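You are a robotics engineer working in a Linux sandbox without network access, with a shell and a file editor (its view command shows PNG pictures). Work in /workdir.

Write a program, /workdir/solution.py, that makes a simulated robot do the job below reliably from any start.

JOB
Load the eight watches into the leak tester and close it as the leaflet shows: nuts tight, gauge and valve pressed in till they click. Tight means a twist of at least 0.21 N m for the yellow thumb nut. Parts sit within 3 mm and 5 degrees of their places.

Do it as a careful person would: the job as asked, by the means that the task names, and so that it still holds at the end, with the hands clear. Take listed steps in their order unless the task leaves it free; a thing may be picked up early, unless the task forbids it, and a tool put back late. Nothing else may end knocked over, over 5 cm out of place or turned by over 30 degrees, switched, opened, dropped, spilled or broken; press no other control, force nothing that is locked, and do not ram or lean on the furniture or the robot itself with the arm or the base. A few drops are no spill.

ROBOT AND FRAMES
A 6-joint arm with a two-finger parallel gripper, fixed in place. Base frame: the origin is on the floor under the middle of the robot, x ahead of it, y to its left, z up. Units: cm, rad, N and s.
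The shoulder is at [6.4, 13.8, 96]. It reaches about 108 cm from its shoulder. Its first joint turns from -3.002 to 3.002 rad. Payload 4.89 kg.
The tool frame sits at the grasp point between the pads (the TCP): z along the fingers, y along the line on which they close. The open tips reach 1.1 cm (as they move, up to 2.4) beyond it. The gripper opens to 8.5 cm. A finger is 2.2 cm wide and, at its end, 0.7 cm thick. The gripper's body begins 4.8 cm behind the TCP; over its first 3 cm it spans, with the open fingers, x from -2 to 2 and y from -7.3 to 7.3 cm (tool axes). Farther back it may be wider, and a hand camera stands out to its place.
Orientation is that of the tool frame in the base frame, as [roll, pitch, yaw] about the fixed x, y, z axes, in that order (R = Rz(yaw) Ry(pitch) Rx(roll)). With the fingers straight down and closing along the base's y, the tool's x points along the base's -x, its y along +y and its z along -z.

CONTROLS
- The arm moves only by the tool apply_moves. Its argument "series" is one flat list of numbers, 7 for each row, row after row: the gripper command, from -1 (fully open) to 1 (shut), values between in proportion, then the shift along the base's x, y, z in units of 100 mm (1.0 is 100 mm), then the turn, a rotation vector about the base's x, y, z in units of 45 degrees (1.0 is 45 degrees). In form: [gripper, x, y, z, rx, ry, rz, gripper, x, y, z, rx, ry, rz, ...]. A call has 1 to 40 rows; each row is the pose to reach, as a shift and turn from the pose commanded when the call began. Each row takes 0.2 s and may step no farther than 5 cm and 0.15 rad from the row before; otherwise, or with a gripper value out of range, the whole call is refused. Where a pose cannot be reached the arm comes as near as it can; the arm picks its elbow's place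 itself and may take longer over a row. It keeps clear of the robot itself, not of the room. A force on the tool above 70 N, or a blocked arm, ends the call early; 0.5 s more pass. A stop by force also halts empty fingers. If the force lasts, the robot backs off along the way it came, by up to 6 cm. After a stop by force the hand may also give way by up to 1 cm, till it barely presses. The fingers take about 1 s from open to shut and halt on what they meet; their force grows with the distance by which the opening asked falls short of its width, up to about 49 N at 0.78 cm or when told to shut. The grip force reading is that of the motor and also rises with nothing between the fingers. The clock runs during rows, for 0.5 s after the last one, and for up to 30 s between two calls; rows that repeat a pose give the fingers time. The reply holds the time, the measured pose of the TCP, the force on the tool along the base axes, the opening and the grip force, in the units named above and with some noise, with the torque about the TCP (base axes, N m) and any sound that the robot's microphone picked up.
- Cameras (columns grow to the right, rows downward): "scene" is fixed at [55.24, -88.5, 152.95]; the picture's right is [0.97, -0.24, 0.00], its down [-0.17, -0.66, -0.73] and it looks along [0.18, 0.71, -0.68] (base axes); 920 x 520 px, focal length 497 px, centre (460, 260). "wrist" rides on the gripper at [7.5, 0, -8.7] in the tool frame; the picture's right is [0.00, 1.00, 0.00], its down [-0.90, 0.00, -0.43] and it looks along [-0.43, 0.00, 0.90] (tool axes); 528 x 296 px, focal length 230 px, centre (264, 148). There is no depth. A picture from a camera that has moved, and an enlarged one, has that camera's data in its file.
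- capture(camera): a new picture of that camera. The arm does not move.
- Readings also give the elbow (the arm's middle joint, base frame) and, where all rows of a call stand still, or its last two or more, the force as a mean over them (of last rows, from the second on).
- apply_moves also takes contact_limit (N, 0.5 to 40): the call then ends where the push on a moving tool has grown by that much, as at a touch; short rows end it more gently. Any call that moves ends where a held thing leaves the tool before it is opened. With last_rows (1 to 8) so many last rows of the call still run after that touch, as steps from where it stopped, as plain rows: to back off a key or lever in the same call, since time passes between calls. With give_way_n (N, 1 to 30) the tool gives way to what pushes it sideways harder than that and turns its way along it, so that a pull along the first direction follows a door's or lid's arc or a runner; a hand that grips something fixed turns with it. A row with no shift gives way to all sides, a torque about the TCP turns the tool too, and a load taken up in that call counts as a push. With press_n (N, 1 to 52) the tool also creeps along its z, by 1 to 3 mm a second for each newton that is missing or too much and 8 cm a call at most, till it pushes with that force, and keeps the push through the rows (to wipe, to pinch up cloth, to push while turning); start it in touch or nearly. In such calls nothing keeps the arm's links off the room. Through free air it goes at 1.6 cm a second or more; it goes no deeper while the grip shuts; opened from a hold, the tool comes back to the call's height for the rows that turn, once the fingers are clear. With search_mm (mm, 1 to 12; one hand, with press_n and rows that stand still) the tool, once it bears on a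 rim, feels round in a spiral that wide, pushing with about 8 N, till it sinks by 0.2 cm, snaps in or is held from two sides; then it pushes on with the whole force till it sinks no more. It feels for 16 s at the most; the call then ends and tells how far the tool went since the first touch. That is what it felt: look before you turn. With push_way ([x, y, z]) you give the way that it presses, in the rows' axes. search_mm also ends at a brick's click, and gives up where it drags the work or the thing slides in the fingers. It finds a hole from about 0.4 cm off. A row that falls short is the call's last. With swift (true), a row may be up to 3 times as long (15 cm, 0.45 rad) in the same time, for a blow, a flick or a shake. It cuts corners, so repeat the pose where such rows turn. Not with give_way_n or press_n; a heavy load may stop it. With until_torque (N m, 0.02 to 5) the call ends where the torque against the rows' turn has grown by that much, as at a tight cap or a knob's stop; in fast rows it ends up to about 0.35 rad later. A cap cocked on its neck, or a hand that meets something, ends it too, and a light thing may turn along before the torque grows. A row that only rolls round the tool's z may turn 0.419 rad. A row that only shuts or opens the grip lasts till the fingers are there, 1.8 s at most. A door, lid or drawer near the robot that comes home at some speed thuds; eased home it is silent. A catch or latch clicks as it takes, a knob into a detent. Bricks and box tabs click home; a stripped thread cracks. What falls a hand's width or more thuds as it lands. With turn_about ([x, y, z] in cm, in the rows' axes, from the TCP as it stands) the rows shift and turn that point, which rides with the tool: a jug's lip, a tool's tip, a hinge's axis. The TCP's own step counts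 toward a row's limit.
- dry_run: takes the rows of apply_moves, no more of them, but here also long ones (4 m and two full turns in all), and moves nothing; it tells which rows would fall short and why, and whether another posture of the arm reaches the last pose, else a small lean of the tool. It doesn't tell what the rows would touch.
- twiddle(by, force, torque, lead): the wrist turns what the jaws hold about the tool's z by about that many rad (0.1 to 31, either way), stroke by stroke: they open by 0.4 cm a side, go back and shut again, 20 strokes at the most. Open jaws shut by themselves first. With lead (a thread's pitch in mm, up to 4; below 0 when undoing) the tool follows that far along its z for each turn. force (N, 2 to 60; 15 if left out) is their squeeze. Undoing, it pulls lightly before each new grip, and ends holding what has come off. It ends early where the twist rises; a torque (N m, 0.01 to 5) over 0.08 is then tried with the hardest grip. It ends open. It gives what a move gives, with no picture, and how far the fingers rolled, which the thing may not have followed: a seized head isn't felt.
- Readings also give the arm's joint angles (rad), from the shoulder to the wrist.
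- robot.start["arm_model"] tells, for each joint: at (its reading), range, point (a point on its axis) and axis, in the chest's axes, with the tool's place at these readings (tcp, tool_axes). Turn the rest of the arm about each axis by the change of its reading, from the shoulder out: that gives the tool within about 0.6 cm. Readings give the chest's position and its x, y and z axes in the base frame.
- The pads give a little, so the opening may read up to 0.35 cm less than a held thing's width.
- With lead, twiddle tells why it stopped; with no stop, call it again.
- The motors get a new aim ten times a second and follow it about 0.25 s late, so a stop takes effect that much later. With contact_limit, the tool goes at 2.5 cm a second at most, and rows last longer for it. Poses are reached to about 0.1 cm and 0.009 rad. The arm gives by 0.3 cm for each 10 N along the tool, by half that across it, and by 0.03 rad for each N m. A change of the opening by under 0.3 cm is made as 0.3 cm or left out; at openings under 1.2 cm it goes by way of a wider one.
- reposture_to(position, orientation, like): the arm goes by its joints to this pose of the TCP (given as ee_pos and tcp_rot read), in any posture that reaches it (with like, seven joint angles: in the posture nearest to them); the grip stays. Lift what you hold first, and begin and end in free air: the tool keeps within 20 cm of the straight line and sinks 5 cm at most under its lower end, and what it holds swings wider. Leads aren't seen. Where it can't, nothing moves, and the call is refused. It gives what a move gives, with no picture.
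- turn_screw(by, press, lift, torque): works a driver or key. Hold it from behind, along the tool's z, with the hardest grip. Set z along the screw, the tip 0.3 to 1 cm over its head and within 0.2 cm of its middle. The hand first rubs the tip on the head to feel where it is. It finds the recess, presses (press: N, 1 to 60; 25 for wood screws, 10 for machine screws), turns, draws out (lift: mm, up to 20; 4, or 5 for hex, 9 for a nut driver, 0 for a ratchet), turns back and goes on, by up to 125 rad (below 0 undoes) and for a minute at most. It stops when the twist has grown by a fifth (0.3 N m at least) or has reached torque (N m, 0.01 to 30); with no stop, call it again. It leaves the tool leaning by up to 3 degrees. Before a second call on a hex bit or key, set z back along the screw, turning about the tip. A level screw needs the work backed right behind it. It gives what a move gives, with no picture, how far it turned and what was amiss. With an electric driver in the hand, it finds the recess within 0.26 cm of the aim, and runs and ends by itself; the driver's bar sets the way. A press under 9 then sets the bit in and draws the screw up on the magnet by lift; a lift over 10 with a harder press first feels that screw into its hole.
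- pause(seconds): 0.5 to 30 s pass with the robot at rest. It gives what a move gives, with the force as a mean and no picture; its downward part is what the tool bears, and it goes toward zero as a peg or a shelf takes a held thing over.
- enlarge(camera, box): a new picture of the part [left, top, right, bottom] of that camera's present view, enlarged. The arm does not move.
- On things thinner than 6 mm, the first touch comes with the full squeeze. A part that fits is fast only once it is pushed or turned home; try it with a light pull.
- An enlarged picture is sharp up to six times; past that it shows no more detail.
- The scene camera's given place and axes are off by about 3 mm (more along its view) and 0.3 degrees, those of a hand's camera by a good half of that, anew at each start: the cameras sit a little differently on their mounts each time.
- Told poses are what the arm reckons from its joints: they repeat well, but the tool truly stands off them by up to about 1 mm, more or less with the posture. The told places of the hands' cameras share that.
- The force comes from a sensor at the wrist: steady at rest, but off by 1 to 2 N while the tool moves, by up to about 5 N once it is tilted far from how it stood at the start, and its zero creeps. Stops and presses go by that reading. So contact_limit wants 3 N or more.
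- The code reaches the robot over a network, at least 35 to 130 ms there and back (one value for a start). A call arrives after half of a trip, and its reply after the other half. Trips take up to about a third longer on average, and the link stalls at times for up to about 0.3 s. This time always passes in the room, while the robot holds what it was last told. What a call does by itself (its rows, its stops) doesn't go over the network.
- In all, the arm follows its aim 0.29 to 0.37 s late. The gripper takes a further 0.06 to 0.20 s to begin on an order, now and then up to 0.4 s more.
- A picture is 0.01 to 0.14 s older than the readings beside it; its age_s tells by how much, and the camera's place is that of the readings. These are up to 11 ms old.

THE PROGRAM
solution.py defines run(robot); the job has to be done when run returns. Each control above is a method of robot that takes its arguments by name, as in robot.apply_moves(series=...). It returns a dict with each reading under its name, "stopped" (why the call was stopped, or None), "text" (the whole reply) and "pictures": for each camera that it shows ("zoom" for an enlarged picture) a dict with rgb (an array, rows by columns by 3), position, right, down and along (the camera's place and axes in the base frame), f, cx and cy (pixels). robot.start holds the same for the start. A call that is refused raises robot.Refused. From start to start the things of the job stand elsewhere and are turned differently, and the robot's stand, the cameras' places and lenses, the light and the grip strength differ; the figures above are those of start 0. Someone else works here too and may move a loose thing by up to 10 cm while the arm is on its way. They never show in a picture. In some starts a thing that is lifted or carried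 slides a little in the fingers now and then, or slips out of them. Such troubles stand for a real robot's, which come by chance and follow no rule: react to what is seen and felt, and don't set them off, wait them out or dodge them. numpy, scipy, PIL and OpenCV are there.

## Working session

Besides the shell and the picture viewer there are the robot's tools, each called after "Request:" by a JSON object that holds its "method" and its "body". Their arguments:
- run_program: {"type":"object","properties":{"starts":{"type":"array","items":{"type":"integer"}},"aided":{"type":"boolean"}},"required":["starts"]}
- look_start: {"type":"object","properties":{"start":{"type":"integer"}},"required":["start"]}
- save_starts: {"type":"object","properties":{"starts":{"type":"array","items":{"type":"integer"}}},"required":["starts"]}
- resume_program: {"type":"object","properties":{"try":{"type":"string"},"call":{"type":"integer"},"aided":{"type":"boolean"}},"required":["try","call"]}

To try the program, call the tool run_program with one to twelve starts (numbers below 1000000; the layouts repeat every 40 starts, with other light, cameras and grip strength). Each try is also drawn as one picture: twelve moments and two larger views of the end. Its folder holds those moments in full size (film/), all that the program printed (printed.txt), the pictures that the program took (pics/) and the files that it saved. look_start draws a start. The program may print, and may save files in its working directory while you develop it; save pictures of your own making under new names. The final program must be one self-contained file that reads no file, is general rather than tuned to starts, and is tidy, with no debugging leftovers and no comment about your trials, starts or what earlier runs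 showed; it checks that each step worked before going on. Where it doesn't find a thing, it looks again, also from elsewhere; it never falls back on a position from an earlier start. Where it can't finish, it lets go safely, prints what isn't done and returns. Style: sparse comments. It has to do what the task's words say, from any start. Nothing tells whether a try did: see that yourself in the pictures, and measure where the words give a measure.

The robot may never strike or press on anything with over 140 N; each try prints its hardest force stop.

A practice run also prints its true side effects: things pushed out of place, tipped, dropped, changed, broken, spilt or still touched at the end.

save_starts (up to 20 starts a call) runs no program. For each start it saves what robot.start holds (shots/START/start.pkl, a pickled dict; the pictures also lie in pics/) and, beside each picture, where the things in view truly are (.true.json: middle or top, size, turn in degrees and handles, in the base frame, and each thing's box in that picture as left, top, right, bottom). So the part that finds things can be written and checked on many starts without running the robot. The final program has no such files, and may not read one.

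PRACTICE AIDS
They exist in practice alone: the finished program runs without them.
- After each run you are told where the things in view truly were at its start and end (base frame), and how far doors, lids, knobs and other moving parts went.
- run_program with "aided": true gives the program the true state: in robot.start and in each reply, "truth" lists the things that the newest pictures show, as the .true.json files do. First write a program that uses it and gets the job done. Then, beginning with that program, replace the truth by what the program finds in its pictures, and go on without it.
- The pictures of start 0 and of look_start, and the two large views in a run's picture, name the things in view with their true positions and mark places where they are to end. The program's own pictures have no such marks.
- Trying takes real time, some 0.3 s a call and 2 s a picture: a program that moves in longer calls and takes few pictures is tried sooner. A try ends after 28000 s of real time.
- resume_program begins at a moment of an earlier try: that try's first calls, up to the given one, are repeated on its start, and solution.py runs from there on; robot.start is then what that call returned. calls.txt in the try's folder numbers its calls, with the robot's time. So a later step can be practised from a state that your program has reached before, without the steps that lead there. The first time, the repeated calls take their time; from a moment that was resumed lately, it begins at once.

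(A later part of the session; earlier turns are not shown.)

```bash
cd /workdir && cat src/2_vision.py
```

```text
class View:
    """A picture with its camera; mount is the hand camera's offset from its given place."""

    def __init__(self, picture, mount=None, gain=1.0, tool=None, width=8.5, level=70.0):
        self.rgb, self.level = (picture["rgb"] * gain).astype(np.float32), level
        self.size = np.array(self.rgb.shape[1::-1])
        self.f, self.centre = picture["f"], np.array([picture["cx"], picture["cy"]])
        axes = np.column_stack([picture[k] for k in ("right", "down", "along")])
        self.given = frame(picture["position"], Rotation.from_matrix(axes).as_matrix())
        self.tool, self.hand = tool, hand_boxes(width)
        self.cache = {}
        self.remount(np.eye(4) if mount is None else mount)

    def remount(self, mount):
        self.pose = self.given @ mount
        self.eye = self.pose[:3, 3]

    def project(self, points):
        q = (points - self.eye) @ self.pose[:3, :3]
        return q[..., :2] / np.maximum(q[..., 2:], 0.5) * self.f + self.centre

    def scale(self, point):
        return self.f / max((point - self.eye) @ self.pose[:3, 2], 1.0)

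    def inside(self, uv, border=3):
        return ((uv > border) & (uv < self.size - border)).all(-1)

    def sample(self, image, uv):
        at = (uv.reshape(-1, uv.shape[-2], 2) - 0.5).astype(np.float32)
        return cv2.remap(image, at, None, cv2.INTER_LINEAR).reshape(uv.shape[:-1] + image.shape[2:])

    def behind_hand(self, points):
        if self.tool is None:
            return np.zeros(len(points), bool)
        local = carry(inverse(self.tool), points)[:, None]
        d = carry(inverse(self.tool), self.eye) - local + 1e-9
        boxes = self.hand[:-2]
        ta, tb = (boxes[:, 0] - 0.05 - local) / d, (boxes[:, 1] + 0.05 - local) / d
        enter, leave = np.minimum(ta, tb).max(2), np.maximum(ta, tb).min(2)
        return (np.minimum(leave, 1) > np.maximum(enter, 0)).any(1)

    def sees(self, points, others=()):
        seen = self.inside(self.project(points)) & ~self.behind_hand(points)
        for kind, T in others:
            back = inverse(T)
            seen &= ~SHAPES[kind].hides(carry(back, points), carry(back, self.eye), 0.06)
        return seen

    def edges(self, kind, T, others=()):
        """The visible edge points of a part, their pixels and their normals in the picture."""
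        shape, eye = SHAPES[kind], carry(inverse(T), self.eye)
        P, tangent = shape.facing(eye)
        free = ~shape.hides(P, eye, -0.04)
        P, tangent = P[free], tangent[free]
        if shape.skin is not None:
            P, tangent = (np.vstack(pair) for pair in zip((P, tangent), shape.silhouette(eye)))
        P, tangent = carry(T, P), tangent @ T[:3, :3].T
        seen = self.sees(P, others)
        P, tangent = P[seen], tangent[seen]
        uv = self.project(P)
        along = unit(self.project(P + 0.01 * tangent) - uv)
        return P, uv, np.stack([-along[:, 1], along[:, 0]], 1)

    def grain(self, blur):
        """Edge direction (as a doubled angle) times a saturating edge strength."""
        blur = 2 ** (round(2 * np.log2(max(blur, 1.0))) / 2)
        if blur not in self.cache:
            smooth = cv2.GaussianBlur(self.rgb, (0, 0), blur)
            gx, gy = (cv2.Sobel(smooth, -1, *d) * blur / 8 for d in ((1, 0), (0, 1)))
            xx, xy, yy = (gx * gx).sum(2), (gx * gy).sum(2), (gy * gy).sum(2)
            floor = 2 * np.sqrt(np.median(xx + yy)) + 3
            self.cache[blur] = np.dstack([xx - yy, 2 * xy]) / (xx + yy + floor ** 2)[..., None]
        return self.cache[blur]

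    def strength(self, uv, normal, blur):
        doubled = np.stack([normal[:, 0] ** 2 - normal[:, 1] ** 2, 2 * normal.prod(1)], 1)
        return (self.sample(self.grain(blur), uv) * doubled).sum(-1)

    def offsets(self, uv, normal, reach):
        """How far along each normal the nearest clear edge lies, and whether there is one."""
        if "smooth" not in self.cache:
            self.cache["smooth"] = cv2.GaussianBlur(self.rgb, (0, 0), 0.7)
        s = np.arange(-reach - 1.5, reach + 1.6, 0.5)
        line = uv[:, None] + s[:, None] * normal[:, None]
        side = normal[:, None, ::-1] * [1, -1]
        profile = sum(self.sample(self.cache["smooth"], line + k * side) for k in (-1, 0, 1)) / 3
        g, s = np.linalg.norm(profile[:, 2:] - profile[:, :-2], axis=2), s[1:-1]
        before, mid, after = g[:, :-2], g[:, 1:-1], g[:, 2:]
        peaks = mid * ((mid >= before) & (mid > after))
        at = np.arange(len(g)), (peaks / (peaks + 12) * np.exp(-(s[1:-1] / reach) ** 2 / 2)).argmax(1)
        shift = (before[at] - after[at]) / np.minimum(before[at] - 2 * mid[at] + after[at], -1e-6) / 4
        found = s[1:-1][at[1]] + shift
        clear = self.strength(uv + found[:, None] * normal, normal, 1.0) > 0.12
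        return found, clear & (peaks[at] > 2)

    def slopes(self, P, normal):
        """How far each edge moves along its normal for a shift of its point."""
        q = (P - self.eye) @ self.pose[:3, :3]
        local = np.column_stack([normal, -(normal * q[:, :2]).sum(1) / q[:, 2]]) * self.f / q[:, 2:]
        return local @ self.pose[:3, :3].T

    def mask(self, name):
        if name not in self.cache:
            hue, sat, value = cv2.split(cv2.cvtColor(cv2.GaussianBlur(self.rgb, (0, 0), 0.8), cv2.COLOR_RGB2HSV))
            mat = (hue > 125) & (hue < 192) & (sat > 0.2)
            level = self.level = np.median(value[mat]) if mat.mean() > 0.25 else self.level
            masks = {"mat": mat, "bare": ~mat,
                     "red": ((hue > 340) | (hue < 15)) & (sat > 0.42) & (value > 25),
                     "orange": (hue > 15) & (hue < 39) & (sat > 0.5) & (value > 40),
                     "gold": (hue > 36) & (hue < 72) & (sat > 0.3) & (value > 35),
                     "brass": (hue > 22) & (hue < 110) & (sat > 0.25),
                     "blue": (hue > 198) & (hue < 245) & (sat > 0.45) & (value > 30),
                     "white": (sat < 0.25) & (value > min(1.15 * level, 150)),
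                     "cream": ~mat & (sat < 0.45) & (value > min(level, 130)),
                     "pale": (sat < 0.33) & (value > 0.9 * level), "dark": value < 1.1 * level,
                     "grey": (sat < 0.33) | (value < 0.45 * level)}
            self.cache.update({k: m.astype(np.float32) for k, m in masks.items()})
        return self.cache[name]

    def uncovered(self, things):
        """The pixels that show neither the hand nor one of the things."""
        free = np.ones(self.rgb.shape[:2], np.float32)
        pieces = [carry(T, piece) for kind, T in things for piece in SHAPES[kind].pieces]
        if self.tool is not None:
            pieces += [carry(self.tool, box_corners(box)) for box in self.hand[[0, 1, 2, 4, 5, 6]]]
        for piece in pieces:
            uv = self.project(piece)
            if abs(uv).max() < 2e4:
                cv2.fillConvexPoly(free, cv2.convexHull(uv.astype(np.int32)), 0)
        return cv2.erode(free, np.ones((5, 5), np.uint8))

    def plan(self, image, z, step):
        """An image redrawn as seen from above at height z, with the place of each cell."""
        corners = np.array([[0, 0], [1, 0], [0, 1], [1, 1]]) * self.size
        rays = np.column_stack([(corners - self.centre) / self.f, np.ones(4)]) @ self.pose[:3, :3].T
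        ground = self.eye[:2] + rays[:, :2] / np.maximum(-rays[:, 2:], 0.15) * (self.eye[2] - z)
        low, high = np.clip(ground.min(0), -30, 125), np.clip(ground.max(0), -30, 125)
        low[1], high[1] = np.clip([ground[:, 1].min(), ground[:, 1].max()], -120, 120)
        x, y = np.meshgrid(*(np.arange(a - step, b + step, step) for a, b in zip(low, high)), indexing="ij")
        places = np.dstack([x, y, np.full_like(x, z)])
        return self.sample(image, self.project(places)), places


class Fit:
    """A part's pose with the share of its edges (support) and colours that agree."""

    def __init__(self, kind, pose, support=0.0, colour=0.0, seen=0, rank=0.0):
        self.kind, self.pose, self.support, self.colour, self.seen = kind, pose, support, colour, seen
        self.rank, self.scale, self.inspected, self.barred = rank, 0.0, False, []

    @property
    def middle(self):
        return SHAPES[self.kind].middle(self.pose)

    @property
    def merit(self):
        return self.support * min(1.0, self.colour / 0.8) * min(1.0, self.seen / 30)

    @property
    def evidence(self):
        return (self.merit - 0.4) * self.seen ** 0.3

    def __repr__(self):  #DBG
        return "%s%s s%.2f c%.2f n%d" % (self.kind, show(self.pose), self.support, self.colour, self.seen)  #DBG


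FLAT = (1.0, 1.0, 0.02, 0.003, 0.003, 0.3)
LEVEL = (1.0, 1.0, 0.5, 0.003, 0.003, 0.3)
LOOSE = (1.0, 1.0, 0.3, 0.1, 0.1, 0.3)
FREE = (1.0, 1.0, 1.0, 0.3, 0.3, 0.3)


def grid(reach, count, first=(1, 0, 0), second=(0, 1, 0)):
    a, b = np.meshgrid(*[np.linspace(-reach, reach, count)] * 2)
    return np.outer(a, first) + np.outer(b, second)


def scan(views, kind, poses, shifts, step, others=(), keep=1):
    """The best of the poses, each tried at every shift."""
    results = []
    for T in poses:
        scores = []
        for view in views:
            P, _, normal = view.edges(kind, T, others)
            if len(P) >= 10:
                thin = slice(None, None, len(P) * len(views) // 150 + 1)
                blur = 0.55 * step * view.scale(T[:3, 3])
                scores.append(view.strength(view.project(P[thin] + shifts[:, None]), normal[thin], blur).mean(1))
        if scores:
            score = np.sum(scores, 0)
            results.append((score.max(), shifted(T, shifts[score.argmax()])))
    return [T for _, T in sorted(results, key=lambda r: -r[0])[:keep]]


def refine(views, kind, T, spread=FLAT, others=(), reach=0.25):
    """Pulls a pose onto the edges; spread is how far it may shift and turn along each axis."""
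    pivot = SHAPES[kind].middle(T)
    start, x, prior = T, np.zeros(6), np.diag(np.array(spread, float) ** -2)
    for share in (1.0, 0.6, 0.3, 0.15, 0.1):
        rows, gaps, widths = [], [], []
        for view in views:
            P, uv, normal = view.edges(kind, T, others)
            if len(P):
                width = np.clip(share * reach * view.scale(pivot), 1.5, 25)
                gap, found = view.offsets(uv, normal, width)
                slope = view.slopes(P, normal)[found]
                rows.append(np.hstack([slope, np.cross(P[found] - pivot - x[:3], slope)]))
                gaps.append(gap[found])
                widths.append(np.full(found.sum(), max(0.5, width / 4)))
        if sum(map(len, gaps)) < 8:
            return Fit(kind, T)
        x = x + robust_step(np.vstack(rows), np.concatenate(gaps), np.concatenate(widths), prior, x)
        T = shifted(about(pivot, x[3:]) @ start, x[:3])
    return judge(views, kind, T, others)


def robust_step(rows, gaps, widths, prior, x):
    step = np.zeros(len(x))
    for _ in range(6):
        weight = min(1.0, 60 / len(gaps)) / (widths ** 2 + (gaps - rows @ step) ** 2)
        step = np.linalg.solve(rows.T * weight @ rows + prior, rows.T * weight @ gaps - prior @ x)
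    return step


def judge(views, kind, T, others=()):
    hits, colours, shape = [], [], SHAPES[kind]
    for view in views:
        _, uv, normal = view.edges(kind, T, others)
        if len(uv):
            slack = max(0.8, 0.035 * view.scale(T[:3, 3]))
            gap, found = view.offsets(uv, normal, 2 * slack)
            hits += list(found & (abs(gap) < slack))
        eye = carry(inverse(T), view.eye)
        for name, P, face in shape.paint:
            P = carry(T, P[((unit(eye - P) * face).sum(1) > 0.3) & ~shape.hides(P, eye, -0.04)])
            P = P[view.sees(P, others)]
            if len(P):
                colours += list(view.sample(view.mask(name), view.project(P)))
    return Fit(kind, T, np.mean(hits) if hits else 0.0, np.mean(colours) if colours else 1.0, len(hits))


# Tilt, height of the stem's tip, and the distance from there to the bulk, of parts on their side.
LYING = {"valve": [(1.446, 0.66, 3.1)], "gauge": [(0.835, 0.24, 2.6), (1.59, 2.25, 2.8)]}


def lying(spot, yaw, tilt, height, middle):
    R = turned(UP * yaw) @ turned([0, tilt, 0])
    return frame(spot + UP * height - R[:, 2] * [middle, middle, 0], R)


def resting(kind, place, bench):
    """The ways in which a part may lie with its middle over a place."""
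    shape, spot = SHAPES[kind], np.array([place[0], place[1], bench])
    count = 1 if shape.period is None else int(np.ceil(shape.period * max(shape.radius, 3) / 0.7))
    poses = [frame(spot, yaw=k * (shape.period or 0) / count) for k in range(count)]
    if kind == "ring":
        poses.append(frame(spot + UP * 1.3))
    if kind in ("nut", "valve", "gauge"):
        poses += [overturned(kind, T) for T in poses]
    return poses + [lying(spot, a, *way) for a in np.arange(24) * PI / 12 for way in LYING.get(kind, ())]


def match(view, kind, place, bench, reach=0.9, others=()):
    """Fits a part that lies about at a place."""
    keep = 4 if kind in ("nut", "valve", "gauge") else 2
    starts = scan([view], kind, resting(kind, place, bench), grid(reach, 11), reach / 5, others, keep)
    return max((settle([view], kind, T, others) for T in starts), key=lambda fit: fit.merit, default=Fit(kind, np.eye(4)))


def settle(views, kind, T, others=(), reach=0.3):
    """Refines the pose of a part at rest."""
    free = kind == "ring" or tilt_of(T) > 0.1
    return refine(views, kind, T, (1.0, 1.0, 0.1, 0.03, 0.03, 0.3) if free else FLAT, others=others, reach=reach)


def refit(views, kind, T, others=(), measured=False):
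    """The best fit near a pose at rest; one that was measured from several sides is changed only for a much better one."""
    fits = [settle(views, kind, T, others, reach) for reach in (0.1, 0.3)]
    if measured and fits[0].support > 0.6:
        return fits[0]
    if max(fit.merit for fit in fits) < 0.88:
        spins = [about(fits[0].middle, UP * k * 0.25 / SHAPES[kind].radius) @ T for k in range(-6, 7)]
        fits += [settle(views, kind, S, others, 0.15) for S in scan(views[:1], kind, spins, grid(0.75, 11), 0.15, others, keep=2)]
    return max(fits, key=lambda fit: fit.support if measured else fit.merit)


def orientations(kind):
    """Evenly spread ways in which a part may have come to lie."""
    step = PI / 20 if kind in LARGE else PI / 10
    steepest = PI / 2 if kind in ("spacer", "barrel") else 0.75 if kind in LARGE else PI
    for tilt in np.arange(0.0, steepest + 0.01, step):
        count = max(1, round(2 * PI * np.sin(tilt) / step))
        for towards, spin in product(np.arange(count) * 2 * PI / count, np.arange(0.0, SHAPES[kind].period or step, step)):
            yield turned(heading(towards) * tilt) @ turned(UP * spin)


def polish(views, kind, T, others, reach):
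    T = refine(views, kind, T, FREE, others, reach).pose
    return refine(views, kind, T, FREE, others, 0.2)


def lookalikes(views, fit, others):
    """The fits of a small part that lies the other way up."""
    heights = {WAISTS[fit.kind], SHAPES[fit.kind].height / 2} if fit.kind in SMALL else ()
    return [polish(views, fit.kind, overturned(fit.kind, fit.pose, height), others, 0.5) for height in heights]


def locate(views, kind, middle, others):
    """Fits of a part that lies in any way about a point, apart from the known ones."""
    step, count = (1.1, 9) if kind in LARGE else (0.45, 7)
    shifts = np.vstack([grid(step * (count - 1) / 2, count) + UP * step * k for k in range(-2, 3)])
    for T in (T for other, T in others if other == kind):
        shifts = shifts[np.linalg.norm(middle + shifts - SHAPES[kind].middle(T), axis=1) > 0.9]
    poses = (frame(middle - R[:, 2] * SHAPES[kind].height / 2, R) for R in orientations(kind))
    fits = [polish(views, kind, T, others, step) for T in scan(views, kind, poses, shifts, step, keep=14)]
    for fit in sorted(fits, key=lambda fit: -fit.support)[:3] if kind in SMALL else []:
        fits += lookalikes(views, fit, others)
        level = about(fit.middle, np.cross(fit.pose[:3, 2], UP) * np.sign(fit.pose[2, 2])) @ fit.pose
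        for T, reach in product((level, shifted(level, -UP * 0.3)), (0.2, 0.4)):
            fits.append(polish(views, kind, refine(views, kind, T, LEVEL, others, reach).pose, others, 0.15))
    return fits


def blobs(mask, places, least, most):
    """The middles of the patches of a plan whose radii lie within bounds, largest first."""
    step = places[1, 0, 0] - places[0, 0, 0]
    mask = cv2.morphologyEx(mask.astype(np.uint8), cv2.MORPH_OPEN, np.ones((3, 3)))
    mask = cv2.morphologyEx(mask, cv2.MORPH_CLOSE, np.ones((5, 5)))
    circles = map(cv2.minEnclosingCircle, cv2.findContours(mask, cv2.RETR_EXTERNAL, cv2.CHAIN_APPROX_SIMPLE)[0])
    return [places[0, 0] + [row * step, column * step, 0] for (column, row), radius in sorted(circles, key=lambda c: -c[1])
            if least < radius * step < most]


def changed(view, before, places):
    """Where two pictures from the same standpoint differ, on a plan, whatever their exposure."""
    now, then = (cv2.GaussianBlur(v.sample(v.rgb, v.project(places)), (0, 0), 1.0) for v in (view, before))
    for k in range(3):
        levels = [np.percentile(image[..., k], np.arange(10, 81, 5)) for image in (then, now)]
        then[..., k] = np.polyval(np.polyfit(*levels, 1), then[..., k])
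    ceiling = np.minimum(then.max((0, 1)), now.max((0, 1)))
    now, then = np.minimum(now, ceiling), np.minimum(then, ceiling)
    low, high = cv2.erode(then, np.ones((3, 3))), cv2.dilate(then, np.ones((3, 3)))
    return (np.maximum(now - high, low - now) > 6 + 0.05 * then).any(2)


def placed(views, kind, goal, others):
    """The pose of a part that should be at its goal."""
    turns = np.arange(8) * PI / 28 if kind == "nut" else [0.0]
    starts = scan(views[:1], kind, [goal @ frame(yaw=a) for a in turns], grid(0.8, 9, UP, 0 * UP), 0.15, others, keep=2)
    fits = [refine(views, kind, T, LOOSE, others=others, reach=reach) for T in [goal] + starts for reach in (0.1, 0.35)]
    return max(fits, key=lambda fit: fit.support)


def crown_side(view, T):
    """1 if a watch has its crown on its +x side, else -1; the camera faces one of its long sides."""
    side = np.sign(carry(inverse(T), view.eye)[0])
    y, z = np.meshgrid(np.linspace(0.25, 1.15, 21), np.linspace(0.45, 0.75, 7))
    patch = view.sample(view.rgb, view.project(carry(T, np.dstack([side * (1.65 + 0 * y), side * y, z]))))
    flanks = np.stack([patch[:, :4].mean(1), patch[:, -4:].mean(1)])
    contrast = np.linalg.norm(patch[:, 8:13].mean(1) - flanks, axis=2).min(0).mean()
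    log("crown %.1f side %d" % (contrast, side))  #DBG
    return side if contrast > 13 else -side


# Colour, height, and the radii between which the colour is present and absent.
CUES = {"base": ("bare", 1.6, (0, 10.5), (16, 18)), "ring": ("red", 1.6, (6.8, 7.8), (0, 5.5)),
        "lid": ("blue", 1.3, (0, 7.2), (7.8, 9.5)), "disc": ("bare", 0.4, (0, 6.2), (6.8, 7.8)),
        "block": ("bare", 1.8, (0, 2.4), (5.6, 6.4)), "nut": ("gold", 1.5, (0.5, 1.3), (2.2, 2.8)),
        "spacer": ("orange", 0.9, (0.6, 1.2), (1.9, 2.4)), "valve": ("red", 1.2, (0, 0.8), (1.7, 2.6)),
        "watch": ("grey", 0.8, (0, 1.6), (2.7, 3.3)), "gauge": ("bare", 2.4, (0, 1.8), (3.4, 4.0)),
        "barrel": (None, 7.0, (6.9, 7.4), (7.7, 8.2))}


def seeds(view, kind, bench, unknown):
    """Likely places of a kind of part among the unknown pixels, with their scores."""
    colour, height, present, absent = CUES[kind]
    step = 0.5 if kind in ("base", "lid") else 0.25
    image = view.mask(colour) if colour else np.log(view.rgb[..., 0] + 15)
    layers, places = view.plan(np.dstack([image * unknown, unknown]), bench + height, step)
    n = int(max(present[1], absent[1]) / step) + 1
    r = np.hypot(*np.mgrid[-n:n + 1, -n:n + 1]) * step

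    def mean(low, high):
        kernel = ((r >= low) & (r <= high)).astype(np.float32)
        total, share = cv2.split(cv2.filter2D(layers, -1, kernel / kernel.sum(), borderType=cv2.BORDER_CONSTANT))
        return total / np.maximum(share, 0.05), share

    score, share = mean(*present)
    if colour:
        score = (score - mean(*absent)[0]) * (share > 0.7)
    else:
        score = 8 * (score - np.maximum(mean(*absent)[0], mean(6.1, 6.6)[0])) * (share > 0.6)
    found = []
    while len(found) < (10 if kind == "watch" else 5) and score.max() > 0.4:
        place = places[np.unravel_index(score.argmax(), score.shape)]
        found.append((place, min(score.max(), 1.0)))
        score[np.linalg.norm(places - place, axis=2) < max(present[1], 2.5)] = 0
    return found


def calibrate(views, base):
    """The hand camera's mount and the base's pose that fit all views of the base together."""
    mount, x = np.eye(4), np.zeros(10)
    prior = np.diag(np.array([0.3, 0.3, 0.3, 0.005, 0.005, 0.005, 1.0, 1.0, 0.1, 0.05]) ** -2)
    start = base
    for reach in (0.6, 0.45, 0.3, 0.2, 0.1, 0.07, 0.07):
        rows, gaps, widths = [], [], []
        for view in views:
            view.remount(mount)
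            P, uv, normal = view.edges("base", base)
            width = max(1.5, reach * view.scale(base[:3, 3]))
            gap, found = view.offsets(uv, normal, width)
            P, slope, axes = P[found], view.slopes(P, normal)[found], view.pose[:3, :3]
            rows.append(np.hstack([-slope @ axes, -np.cross(P - view.eye, slope) @ axes,
                                   slope, np.cross(P - base[:3, 3], slope)[:, 2:]]))
            gaps.append(gap[found])
            widths.append(np.full(found.sum(), max(0.4, width / 4)))
        x = x + robust_step(np.vstack(rows), np.concatenate(gaps), np.concatenate(widths), prior / 8, x)
        mount = frame(x[:3], turned(x[3:6]))
        base = frame(start[:3, 3] + x[6:9], yaw=yaw_of(start) + x[9])
    for view in views:
        view.remount(mount)
    log("calibration", np.round(x, 4), [judge([v], "base", base) for v in views])  #DBG
    return mount, base
```

```bash
cd /workdir && cat src/3_arm.py src/4_bench.py
```

```text
class Arm:
    """Straight moves of the tool, with the commanded pose kept track of."""

    def __init__(self, robot):
        self.robot, self.state = robot, robot.start
        model = robot.start["arm_model"]
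        point, side = np.array(model["point"]), np.array(model["axis"][1])

        def length(a, b):
            return np.linalg.norm(np.cross(point[b] - point[a], side))

        self.hip = point[0] + robot.start["chest position"]
        self.offset = (point[5] - point[0]) @ side
        self.span, self.wrist = length(1, 3) + length(3, 4), length(4, 6) * np.sqrt(0.5)
        self.tool = np.linalg.norm(np.array(model["tcp"]) - point[6]) + self.wrist
        self.roll_limit = model["range"][6][1] - 0.06
        self.aim, self.grip, self.heard = self.pose, -1.0, ""

    @property
    def pose(self):
        return frame(self.state["ee_pos"], Rotation.from_euler("xyz", self.state["tcp_rot"]).as_matrix())

    @property
    def width(self):
        return self.state["grip_width"]

    def posture(self, p, z):
        """The wrist's centre from the hip, the arm's heading and the way of the link before the wrist."""
        centre = p - self.tool * z - self.hip
        swing = bearing(centre) - np.arcsin(min(1.0, self.offset / np.linalg.norm(centre[:2])))
        return centre, swing, unit(np.cross(z, heading(swing + PI / 2)))

    def underside(self, T):
        """Points along the underside of the wrist and forearm."""
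        centre, swing, link = self.posture(T[:3, 3], T[:3, 2])
        joint, aside = centre - self.wrist * link, -self.offset * heading(swing + PI / 2)
        spine = np.array([centre, joint, joint + aside / 2] + [(joint + aside) * k for k in (1.0, 0.9, 0.8, 0.7)])
        ball = np.vstack([-UP * 5.5, heading(np.arange(6) * PI / 3) * 4.5 - UP * 3.5])
        return (self.hip + spine[:, None] + ball).reshape(-1, 3)

    def solve(self, p, z):
        """Spare reach, and the tool's x axis at zero roll, for a TCP and finger direction."""
        centre, swing, link = self.posture(p, z)
        joint = centre - self.wrist * link
        reach = np.hypot(joint @ heading(swing), joint[2])
        return min(self.span - reach, reach - 18.0), -link

    def roll(self, T):
        zero = self.solve(T[:3, 3], T[:3, 2])[1]
        return np.arctan2(np.cross(zero, T[:3, 0]) @ T[:3, 2], zero @ T[:3, 0])

    def spare(self, T):
        return self.solve(T[:3, 3], T[:3, 2])[0]

    def reaches(self, T, margin=0.5):
        return self.spare(T) > margin and abs(self.roll(T)) < self.roll_limit

    def within(self, T, margin=0.8):
        """A pose drawn toward the robot until it is within reach."""
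        for _ in range(12):
            lack = margin - self.spare(T)
            if lack > 0.01:
                T = shifted(T, -lack * heading(bearing(T[:3, 3] - self.hip)))
        return T

    def between(self, A, B, t):
        p = A[:3, 3] + t * (B[:3, 3] - A[:3, 3])
        turn, roll = rotvec(B[:3, :3] @ A[:3, :3].T), self.roll(B) - self.roll(A)
        if np.linalg.norm(turn) < 0.5 and abs(roll) < 2.0:
            return frame(p, turned(t * turn) @ A[:3, :3])
        z = unit(A[:3, 2] + t * (B[:3, 2] - A[:3, 2]))
        x = turned(z * (self.roll(A) + t * roll)) @ self.solve(p, z)[1]
        return frame(p, np.column_stack([x, np.cross(z, x), z]))

    def steps(self, A, B, pace):
        turn = max(np.linalg.norm(rotvec(B[:3, :3] @ A[:3, :3].T)), abs(self.roll(B) - self.roll(A)))
        n = int(np.ceil(max(np.linalg.norm(B[:3, 3] - A[:3, 3]) / pace, turn / 0.12, 1)))
        while True:
            poses = [self.between(A, B, (k + 1) / n) for k in range(n)]
            if all(np.linalg.norm(rotvec(b[:3, :3] @ a[:3, :3].T)) < 0.135 for a, b in zip([A] + poses, poses)):
                return poses
            n += 1 + n // 6

    def send(self, poses, **options):
        start, rows = self.aim, []
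        for T in poses:
            turn = rotvec(T[:3, :3] @ start[:3, :3].T)
            rows += [self.grip, *(T[:3, 3] - start[:3, 3]) / 10, *turn / (PI / 4)]
        self.state = self.robot.apply_moves(series=[float(v) for v in rows], **options)
        self.aim = poses[-1]
        self.heard += "".join(line for line in self.state["text"].splitlines() if line.startswith("heard"))
        log("  move", len(poses), options, np.round(self.aim[:3, 3], 2), self.state["ee_pos"], self.state["force"], self.width, self.state["stopped"] and self.state["stopped"][:70], extra(self.state))  #DBG
        return self.state["stopped"]

    def move(self, *goals, pace=4.0, rest=1, **options):
        """Goes through the goals; returns why the arm stopped early, or None."""
        poses = []
        for goal in goals:
            poses += self.steps(poses[-1] if poses else self.aim, goal, pace)
        poses = [self.within(T, 0.1) for T in poses]
        poses += poses[-1:] * rest
        while poses:
            n, start = 1, self.aim
            while n < min(len(poses), 40) and np.linalg.norm(rotvec(poses[n][:3, :3] @ start[:3, :3].T)) < 2.0:
                n += 1
            stopped = self.send(poses[:n], **options)
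            if stopped:
                self.aim = self.nearest([start] + poses[:n])
                return stopped
            poses = poses[n:]
        return None

    def nearest(self, poses):
        """The point of a path that the tool got to."""
        here, best = self.pose, []
        for A, B in zip(poses, poses[1:]):
            way = B[:3, 3] - A[:3, 3]
            t = np.clip((here[:3, 3] - A[:3, 3]) @ way / (way @ way + 1e-9), 0, 1)
            best.append(self.between(A, B, t))
        T = min(best, key=lambda T: np.linalg.norm(T - here))
        return T if np.linalg.norm(T - here) < 0.3 else here

    def resync(self):
        """In free air the tool stands where it is commanded."""
        here = self.pose
        off = np.linalg.norm(here[:3, 3] - self.aim[:3, 3])
        turn = np.linalg.norm(rotvec(here[:3, :3] @ self.aim[:3, :3].T))
        self.aim = self.between(self.aim, here, 1.0 if off > 0.14 or turn > 0.014 else 0.3)

    def open(self, width):
        self.grip = float(np.clip(1 - (width - 0.05) / 4.23, -1, 1))
        self.send([self.aim] * 3)

    @property
    def latched(self):
        """Whether a catch was heard to take, and not to let go again."""
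        return max(self.heard.rfind("snap"), self.heard.rfind("click")) > self.heard.rfind("pop")

    @property
    def empty(self):
        """Whether the fingers have come as far as they were told to."""
        asked = 4.23 * (1 - self.grip) + 0.05
        return self.width < 0.2 or (self.width < asked + 0.06 and self.state["grasp_force"] < 10)
COUNTS = {"ring": 1, "disc": 2, "lid": 1, "block": 1, "barrel": 1, "nut": 3, "spacer": 2, "valve": 1, "gauge": 1,
          "watch": 8}
CELLS = np.dstack(np.meshgrid(np.arange(-30.0, 130), np.arange(-120.0, 120), [BENCH], indexing="ij"))


def mat_cells(view):
    """The cells of the bench's plane in which a picture shows the green mat."""
    ahead = (CELLS - view.eye) @ view.pose[:3, 2] > 5
    return (view.sample(view.mask("mat"), view.project(CELLS)) > 0.6) & ahead


def cells_of(points, fine=1):
    cells = np.round((points[:, :2] - CELLS[0, 0, :2]) * fine).astype(int)
    return tuple(np.clip(cells, 0, np.array(CELLS.shape[:2]) * fine - 1).T)


def widened(image, cells):
    return cv2.dilate(image, cv2.getStructuringElement(cv2.MORPH_ELLIPSE, (2 * cells + 1,) * 2))


def largest(mask):
    count, labels, stats, _ = cv2.connectedComponentsWithStats(mask.astype(np.uint8))
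    return labels == 1 + stats[1:, cv2.CC_STAT_AREA].argmax() if count > 1 else mask


def overlapping(kind, place, fits):
    body = {"lid": 7.4, "block": 2.0, "gauge": 1.0, "watch": 1.9}
    return [fit for fit in fits if np.linalg.norm((fit.middle - place)[:2])
            < 0.75 * sum(body.get(k, SHAPES[k].radius) for k in (kind, fit.kind))]


class Bench:
    """What is known to lie where: the tester with its fitted parts, the loose parts, the leaflet."""

    def __init__(self, base):
        self.base, self.z = base, base[2, 3]
        self.loose, self.fitted, self.fixed = [], [], []
        self.mat = np.zeros(CELLS.shape[:2], bool)
        self.leaflet = np.zeros((0, 3))
        self.leaflet_foot, self.last_seen = None, {}

    def add_mat(self, view):
        self.mat |= cv2.morphologyEx(mat_cells(view).astype(np.uint8), cv2.MORPH_OPEN, np.ones((3, 3))) > 0
        self.outline = cv2.convexHull(CELLS[largest(self.mat)][:, :2].astype(np.float32))

    def inland(self, place):
        """How far a place lies inside the mat's border."""
        return cv2.pointPolygonTest(self.outline, (float(place[0]), float(place[1])), True)

    def find_leaflet(self, view):
        """Takes the lower edge of the large bare patch behind the tester for the leaflet's foot."""
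        local = np.dstack(np.meshgrid(np.arange(12.5, 42, 0.5), np.arange(-32, 32, 0.5), [0.0], indexing="ij"))
        white = view.sample(view.mask("white") * view.uncovered(self.tester), view.project(carry(self.base, local)))
        patch = largest(cv2.morphologyEx((white > 0.5).astype(np.uint8), cv2.MORPH_OPEN, np.ones((2, 2))) > 0)
        hull = cv2.convexHull(local[patch][:, :2].astype(np.float32)) if patch.sum() > 150 else np.zeros((0, 1, 2))
        corners = cv2.approxPolyDP(hull, 1.0, True)[:, 0] if len(hull) else []
        sides = [(a, b) for a, b in zip(corners, np.roll(corners, -1, 0)) if a[1] - b[1] > max(18, 2 * abs(a[0] - b[0]))]
        if sides:
            a, b = (np.append(p, 0.0) for p in max(sides, key=lambda side: side[0][1] - side[1][1]))
            along = unit(b - a)
            self.leaflet_foot = carry(self.base, [a - 2 * along, b + 2 * along])
            slope = self.base[:3, :3] @ np.cross(UP, along) * 0.45 + UP
            foot = np.linspace(*self.leaflet_foot, 45)
            self.leaflet = np.vstack([foot + slope * h for h in np.arange(0.0, 30.0)])
            log("leaflet", a, b)  #DBG

    def behind_leaflet(self, place):
        if self.leaflet_foot is None:
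            return False
        a, b = self.leaflet_foot
        return np.cross(b - a, place - a)[2] > 0 and -0.15 < (place - a) @ (b - a) / ((b - a) @ (b - a)) < 1.15

    @property
    def tester(self):
        return [("base", self.base)] + self.fitted

    @property
    def fallen(self):
        return [fit for fit in self.loose if fit.inspected and self.on_tester(fit.middle, 1.0)]

    @property
    def ceiling(self):
        """A height at which the hand passes over everything."""
        tops = [carry(fit.pose, SHAPES[fit.kind].cloud)[:, 2].max() for fit in self.loose if fit.inspected]
        return max(tops + [self.z + STUD_TOP]) + 2.0

    def things(self, but=None):
        return self.tester + self.fixed + [(fit.kind, fit.pose) for fit in self.loose if fit is not but]

    def all_of(self, kind):
        return sorted((fit for fit in self.loose if fit.kind == kind), key=lambda fit: -fit.rank)

    def sure_of(self, kind):
        return [fit for fit in self.sure if fit.kind == kind]

    def lacking(self, kind):
        return self.wanted(kind) - len(self.sure_of(kind))

    def obstacles(self, near, things, reach=25.0):
        points = np.vstack([carry(T, SHAPES[kind].cloud) for kind, T in things] + [self.leaflet])
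        return points[np.linalg.norm(points[:, :2] - near[:2], axis=1) < reach]

    def heights(self, things, fine):
        points = self.obstacles(self.base[:3, 3], things, 200.0)
        heights = np.full(np.array(self.mat.shape) * fine, self.z, np.float32)
        np.maximum.at(heights, cells_of(points, fine), points[:, 2])
        return heights

    def relief(self):
        """The height to stay above at each half centimetre. Any low part may be anywhere, the barrel near its place."""
        barrels = [("barrel", shifted(fit.pose, 10 * heading(a))) for fit in self.all_of("barrel") for a in np.arange(16) * PI / 8]
        return np.maximum(widened(self.heights(self.things() + barrels, 2), 3), self.z + 3.5)

    def landings(self, kind, eye, place):
        """Where a fallen part seen toward a place may have its middle: on what is known to be there, or caught higher."""
        path = eye + np.outer(np.arange(8.0, 120.0, 0.25), unit(place - eye))
        heights, shape = self.heights(self.tester + self.known, 1), SHAPES[kind]
        tops = cv2.medianBlur(heights, 3), widened(heights, int(shape.radius)) + 4.0 * (kind == "barrel")
        ends = [(path[:, 2] < top[cells_of(path)] + shape.height / 2 + 0.4).argmax() for top in tops]
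        stride = 18 if kind in LARGE else 8
        return path[np.arange(ends[0], ends[1] - stride // 2, -stride)]

    def oddities(self, view, kind):
        """The places at which a picture shows something that is not on the map."""
        things, colour, radius = self.tester + self.fixed + self.known, CUES[kind][0], SHAPES[kind].radius
        odd = view.mask("bare") * (1 - view.mask("blue")) * view.uncovered([(k, T) for k, T in things if k != "lid"])
        if colour in ("red", "orange", "gold", "blue"):
            alike = [(k, T) for k, T in things if k in CUES and CUES[k][0] == colour]
            odd = np.maximum(odd, view.mask(colour) * view.uncovered(alike))
        odd, places = view.plan(odd, self.z + 1.0, 0.15)
        inside = np.zeros(self.mat.shape, np.uint8)
        cv2.fillConvexPoly(inside, (self.outline[:, 0] - CELLS[0, 0, :2])[:, ::-1].astype(np.int32), 1)
        inside = cv2.erode(inside, np.ones((3, 3)))[cells_of(places.reshape(-1, 3))].reshape(odd.shape)
        return [p for p in blobs(odd * inside > 0.5, places, 0.4 * radius, 1.3 * radius + 1.5) if not self.behind_leaflet(p)]

    def free_spots(self, part, hip):
        """Clear places on the mat that are easy to reach, the ones nearest to a part first."""
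        taken = ~self.mat
        taken[cells_of(self.obstacles(hip, self.things(part), 150.0))] = True
        space = cv2.distanceTransform((~taken).astype(np.uint8), cv2.DIST_L2, 5)[::2, ::2] - SHAPES[part.kind].radius
        spots, away = CELLS[::2, ::2] * [1, 1, 0] + UP * self.z, np.linalg.norm(CELLS[::2, ::2, :2] - hip[:2], axis=2)
        cost = np.linalg.norm(spots - part.middle, axis=2) - 6 * np.minimum(space, 5.0)
        good = (space > 2.0) & (away > 50) & (away < 86)
        return spots[good][np.argsort(cost[good])]

    def near(self, fit):
        """The things that may hide part of a loose one."""
        return [(kind, T) for kind, T in self.tester + [(other.kind, other.pose) for other in self.sure if other is not fit]
                if apart(T, fit.pose) < SHAPES[kind].radius + 12]

    @property
    def sure(self):
        return [fit for fit in self.loose if fit.rank > 0.9]

    @property
    def known(self):
        return [(fit.kind, fit.pose) for fit in self.sure]

    def shown(self, view, fit, load):
        """The share of a part that a picture has in view."""
        probes = fit.middle + 0.9 * min(SHAPES[fit.kind].radius, 7.4) * heading(np.arange(12) * PI / 6)
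        return view.sees(probes, self.near(fit) + load).mean()

    def on_tester(self, place, margin=0.0):
        return abs(carry(inverse(self.base), place)[:2]).max() < 11.0 + margin

    def possible(self, place):
        return self.inland(place) > 0.5 and not self.behind_leaflet(place) and not self.on_tester(place)

    def update(self, view, load=()):
        """Checks the known parts that a picture shows and adds the ones that are new."""
        load = list(load)
        for fit in list(self.loose):
            if self.shown(view, fit, load) > 0.8:
                again = settle([view], fit.kind, fit.pose, self.near(fit) + load)
                if again.support < 0.3 if fit.inspected else again.merit < 0.35 and (again.support < 0.45 or again.colour < 0.3):
                    self.forget(fit)
                elif view.scale(fit.middle) > 0.9 * fit.scale and not fit.inspected:
                    fit.pose, fit.scale = again.pose, view.scale(fit.middle)
        for kinds in (LARGE, SMALL):
            sure, found = self.sure, []
            unknown = view.uncovered(self.tester + self.known + load + (self.fixed if kinds is SMALL else []))
            for kind in (kind for kind in kinds if self.wanted(kind, load)):
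                for place, cue in seeds(view, kind, self.z, unknown):
                    if self.possible(place) and not overlapping(kind, place, sure):
                        fit = match(view, kind, place, self.z, 1.5 if kind == "gauge" else 0.9, self.tester + load)
                        fit.rank, fit.scale = fit.merit + 0.3 * cue, view.scale(place)
                        if self.possible(fit.middle) and self.shown(view, fit, load) > 0.6:
                            found.append(fit)
            for fit in sorted(found, key=lambda fit: -fit.rank):
                rivals = overlapping(fit.kind, fit.middle, self.loose)
                if fit.rank > max([0.8 if kinds is LARGE else 0.62] + [rival.rank + 0.02 for rival in rivals]):
                    self.loose = [other for other in self.loose if other not in rivals] + [fit]
        self.loose = [fit for kind in COUNTS for k, fit in enumerate(self.all_of(kind))
                      if k < self.wanted(kind, load) or fit.rank > 0.9]

    def forget(self, fit):
        log("forget", fit)  #DBG
        self.loose.remove(fit)
        self.last_seen[fit.kind] = fit.middle

    def examine(self, fit, views, afresh=False):
        """Measures a part in close pictures; False if they do not bear it out."""
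        near = self.near(fit)
        best = refit(views, fit.kind, fit.pose, near, fit.inspected)
        if (afresh or best.merit < 0.7) and not fit.inspected:
            other = match(views[0], fit.kind, fit.middle, self.z, others=near)
            best = other if other.merit > best.merit + 0.05 else best
        log("close", best, "was", show(fit.pose))  #DBG
        keep("close", views, fit.kind, best.pose)  #DBG
        if best.support < 0.45 if fit.inspected else best.merit < 0.7:
            self.forget(fit)
            return False
        fit.pose, fit.rank, fit.scale = best.pose, max(fit.rank, best.merit + 0.3), views[0].scale(fit.middle)
        return True

    def enter(self, fit):
        """Maps a part that was measured from several sides."""
        fit.rank, fit.inspected = 1.4, True
        if fit.kind in ("spacer", "barrel") and fit.pose[:3, 2] @ (UP - unit(fit.middle) * [0.2, 0.2, 0]) < 0:
            fit.pose = overturned(fit.kind, fit.pose)
        if tilt_of(fit.pose) * SHAPES[fit.kind].radius < 0.15 and abs(fit.pose[2, 3] - self.z) < 0.2:
            fit.pose = frame([*fit.pose[:2, 3], self.z], yaw=yaw_of(fit.pose))
        doubtful = overlapping(fit.kind, fit.middle, [other for other in self.loose if other not in self.sure])
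        self.loose = [other for other in self.loose if other not in doubtful] + [fit]

    def neighbours(self, fit):
        """The loose parts that may be in the way of the hand, nearest first."""
        gaps = [(apart(other.pose, fit.pose) - SHAPES[other.kind].radius, other) for other in self.loose
                if other is not fit and other.kind != "block"]
        return [other for gap, other in sorted(gaps, key=lambda pair: pair[0]) if gap < 8.0]

    def wanted(self, kind, load=()):
        """How many parts of a kind must lie about."""
        return COUNTS[kind] - sum(other == kind for other, _ in self.fitted + list(load))
```

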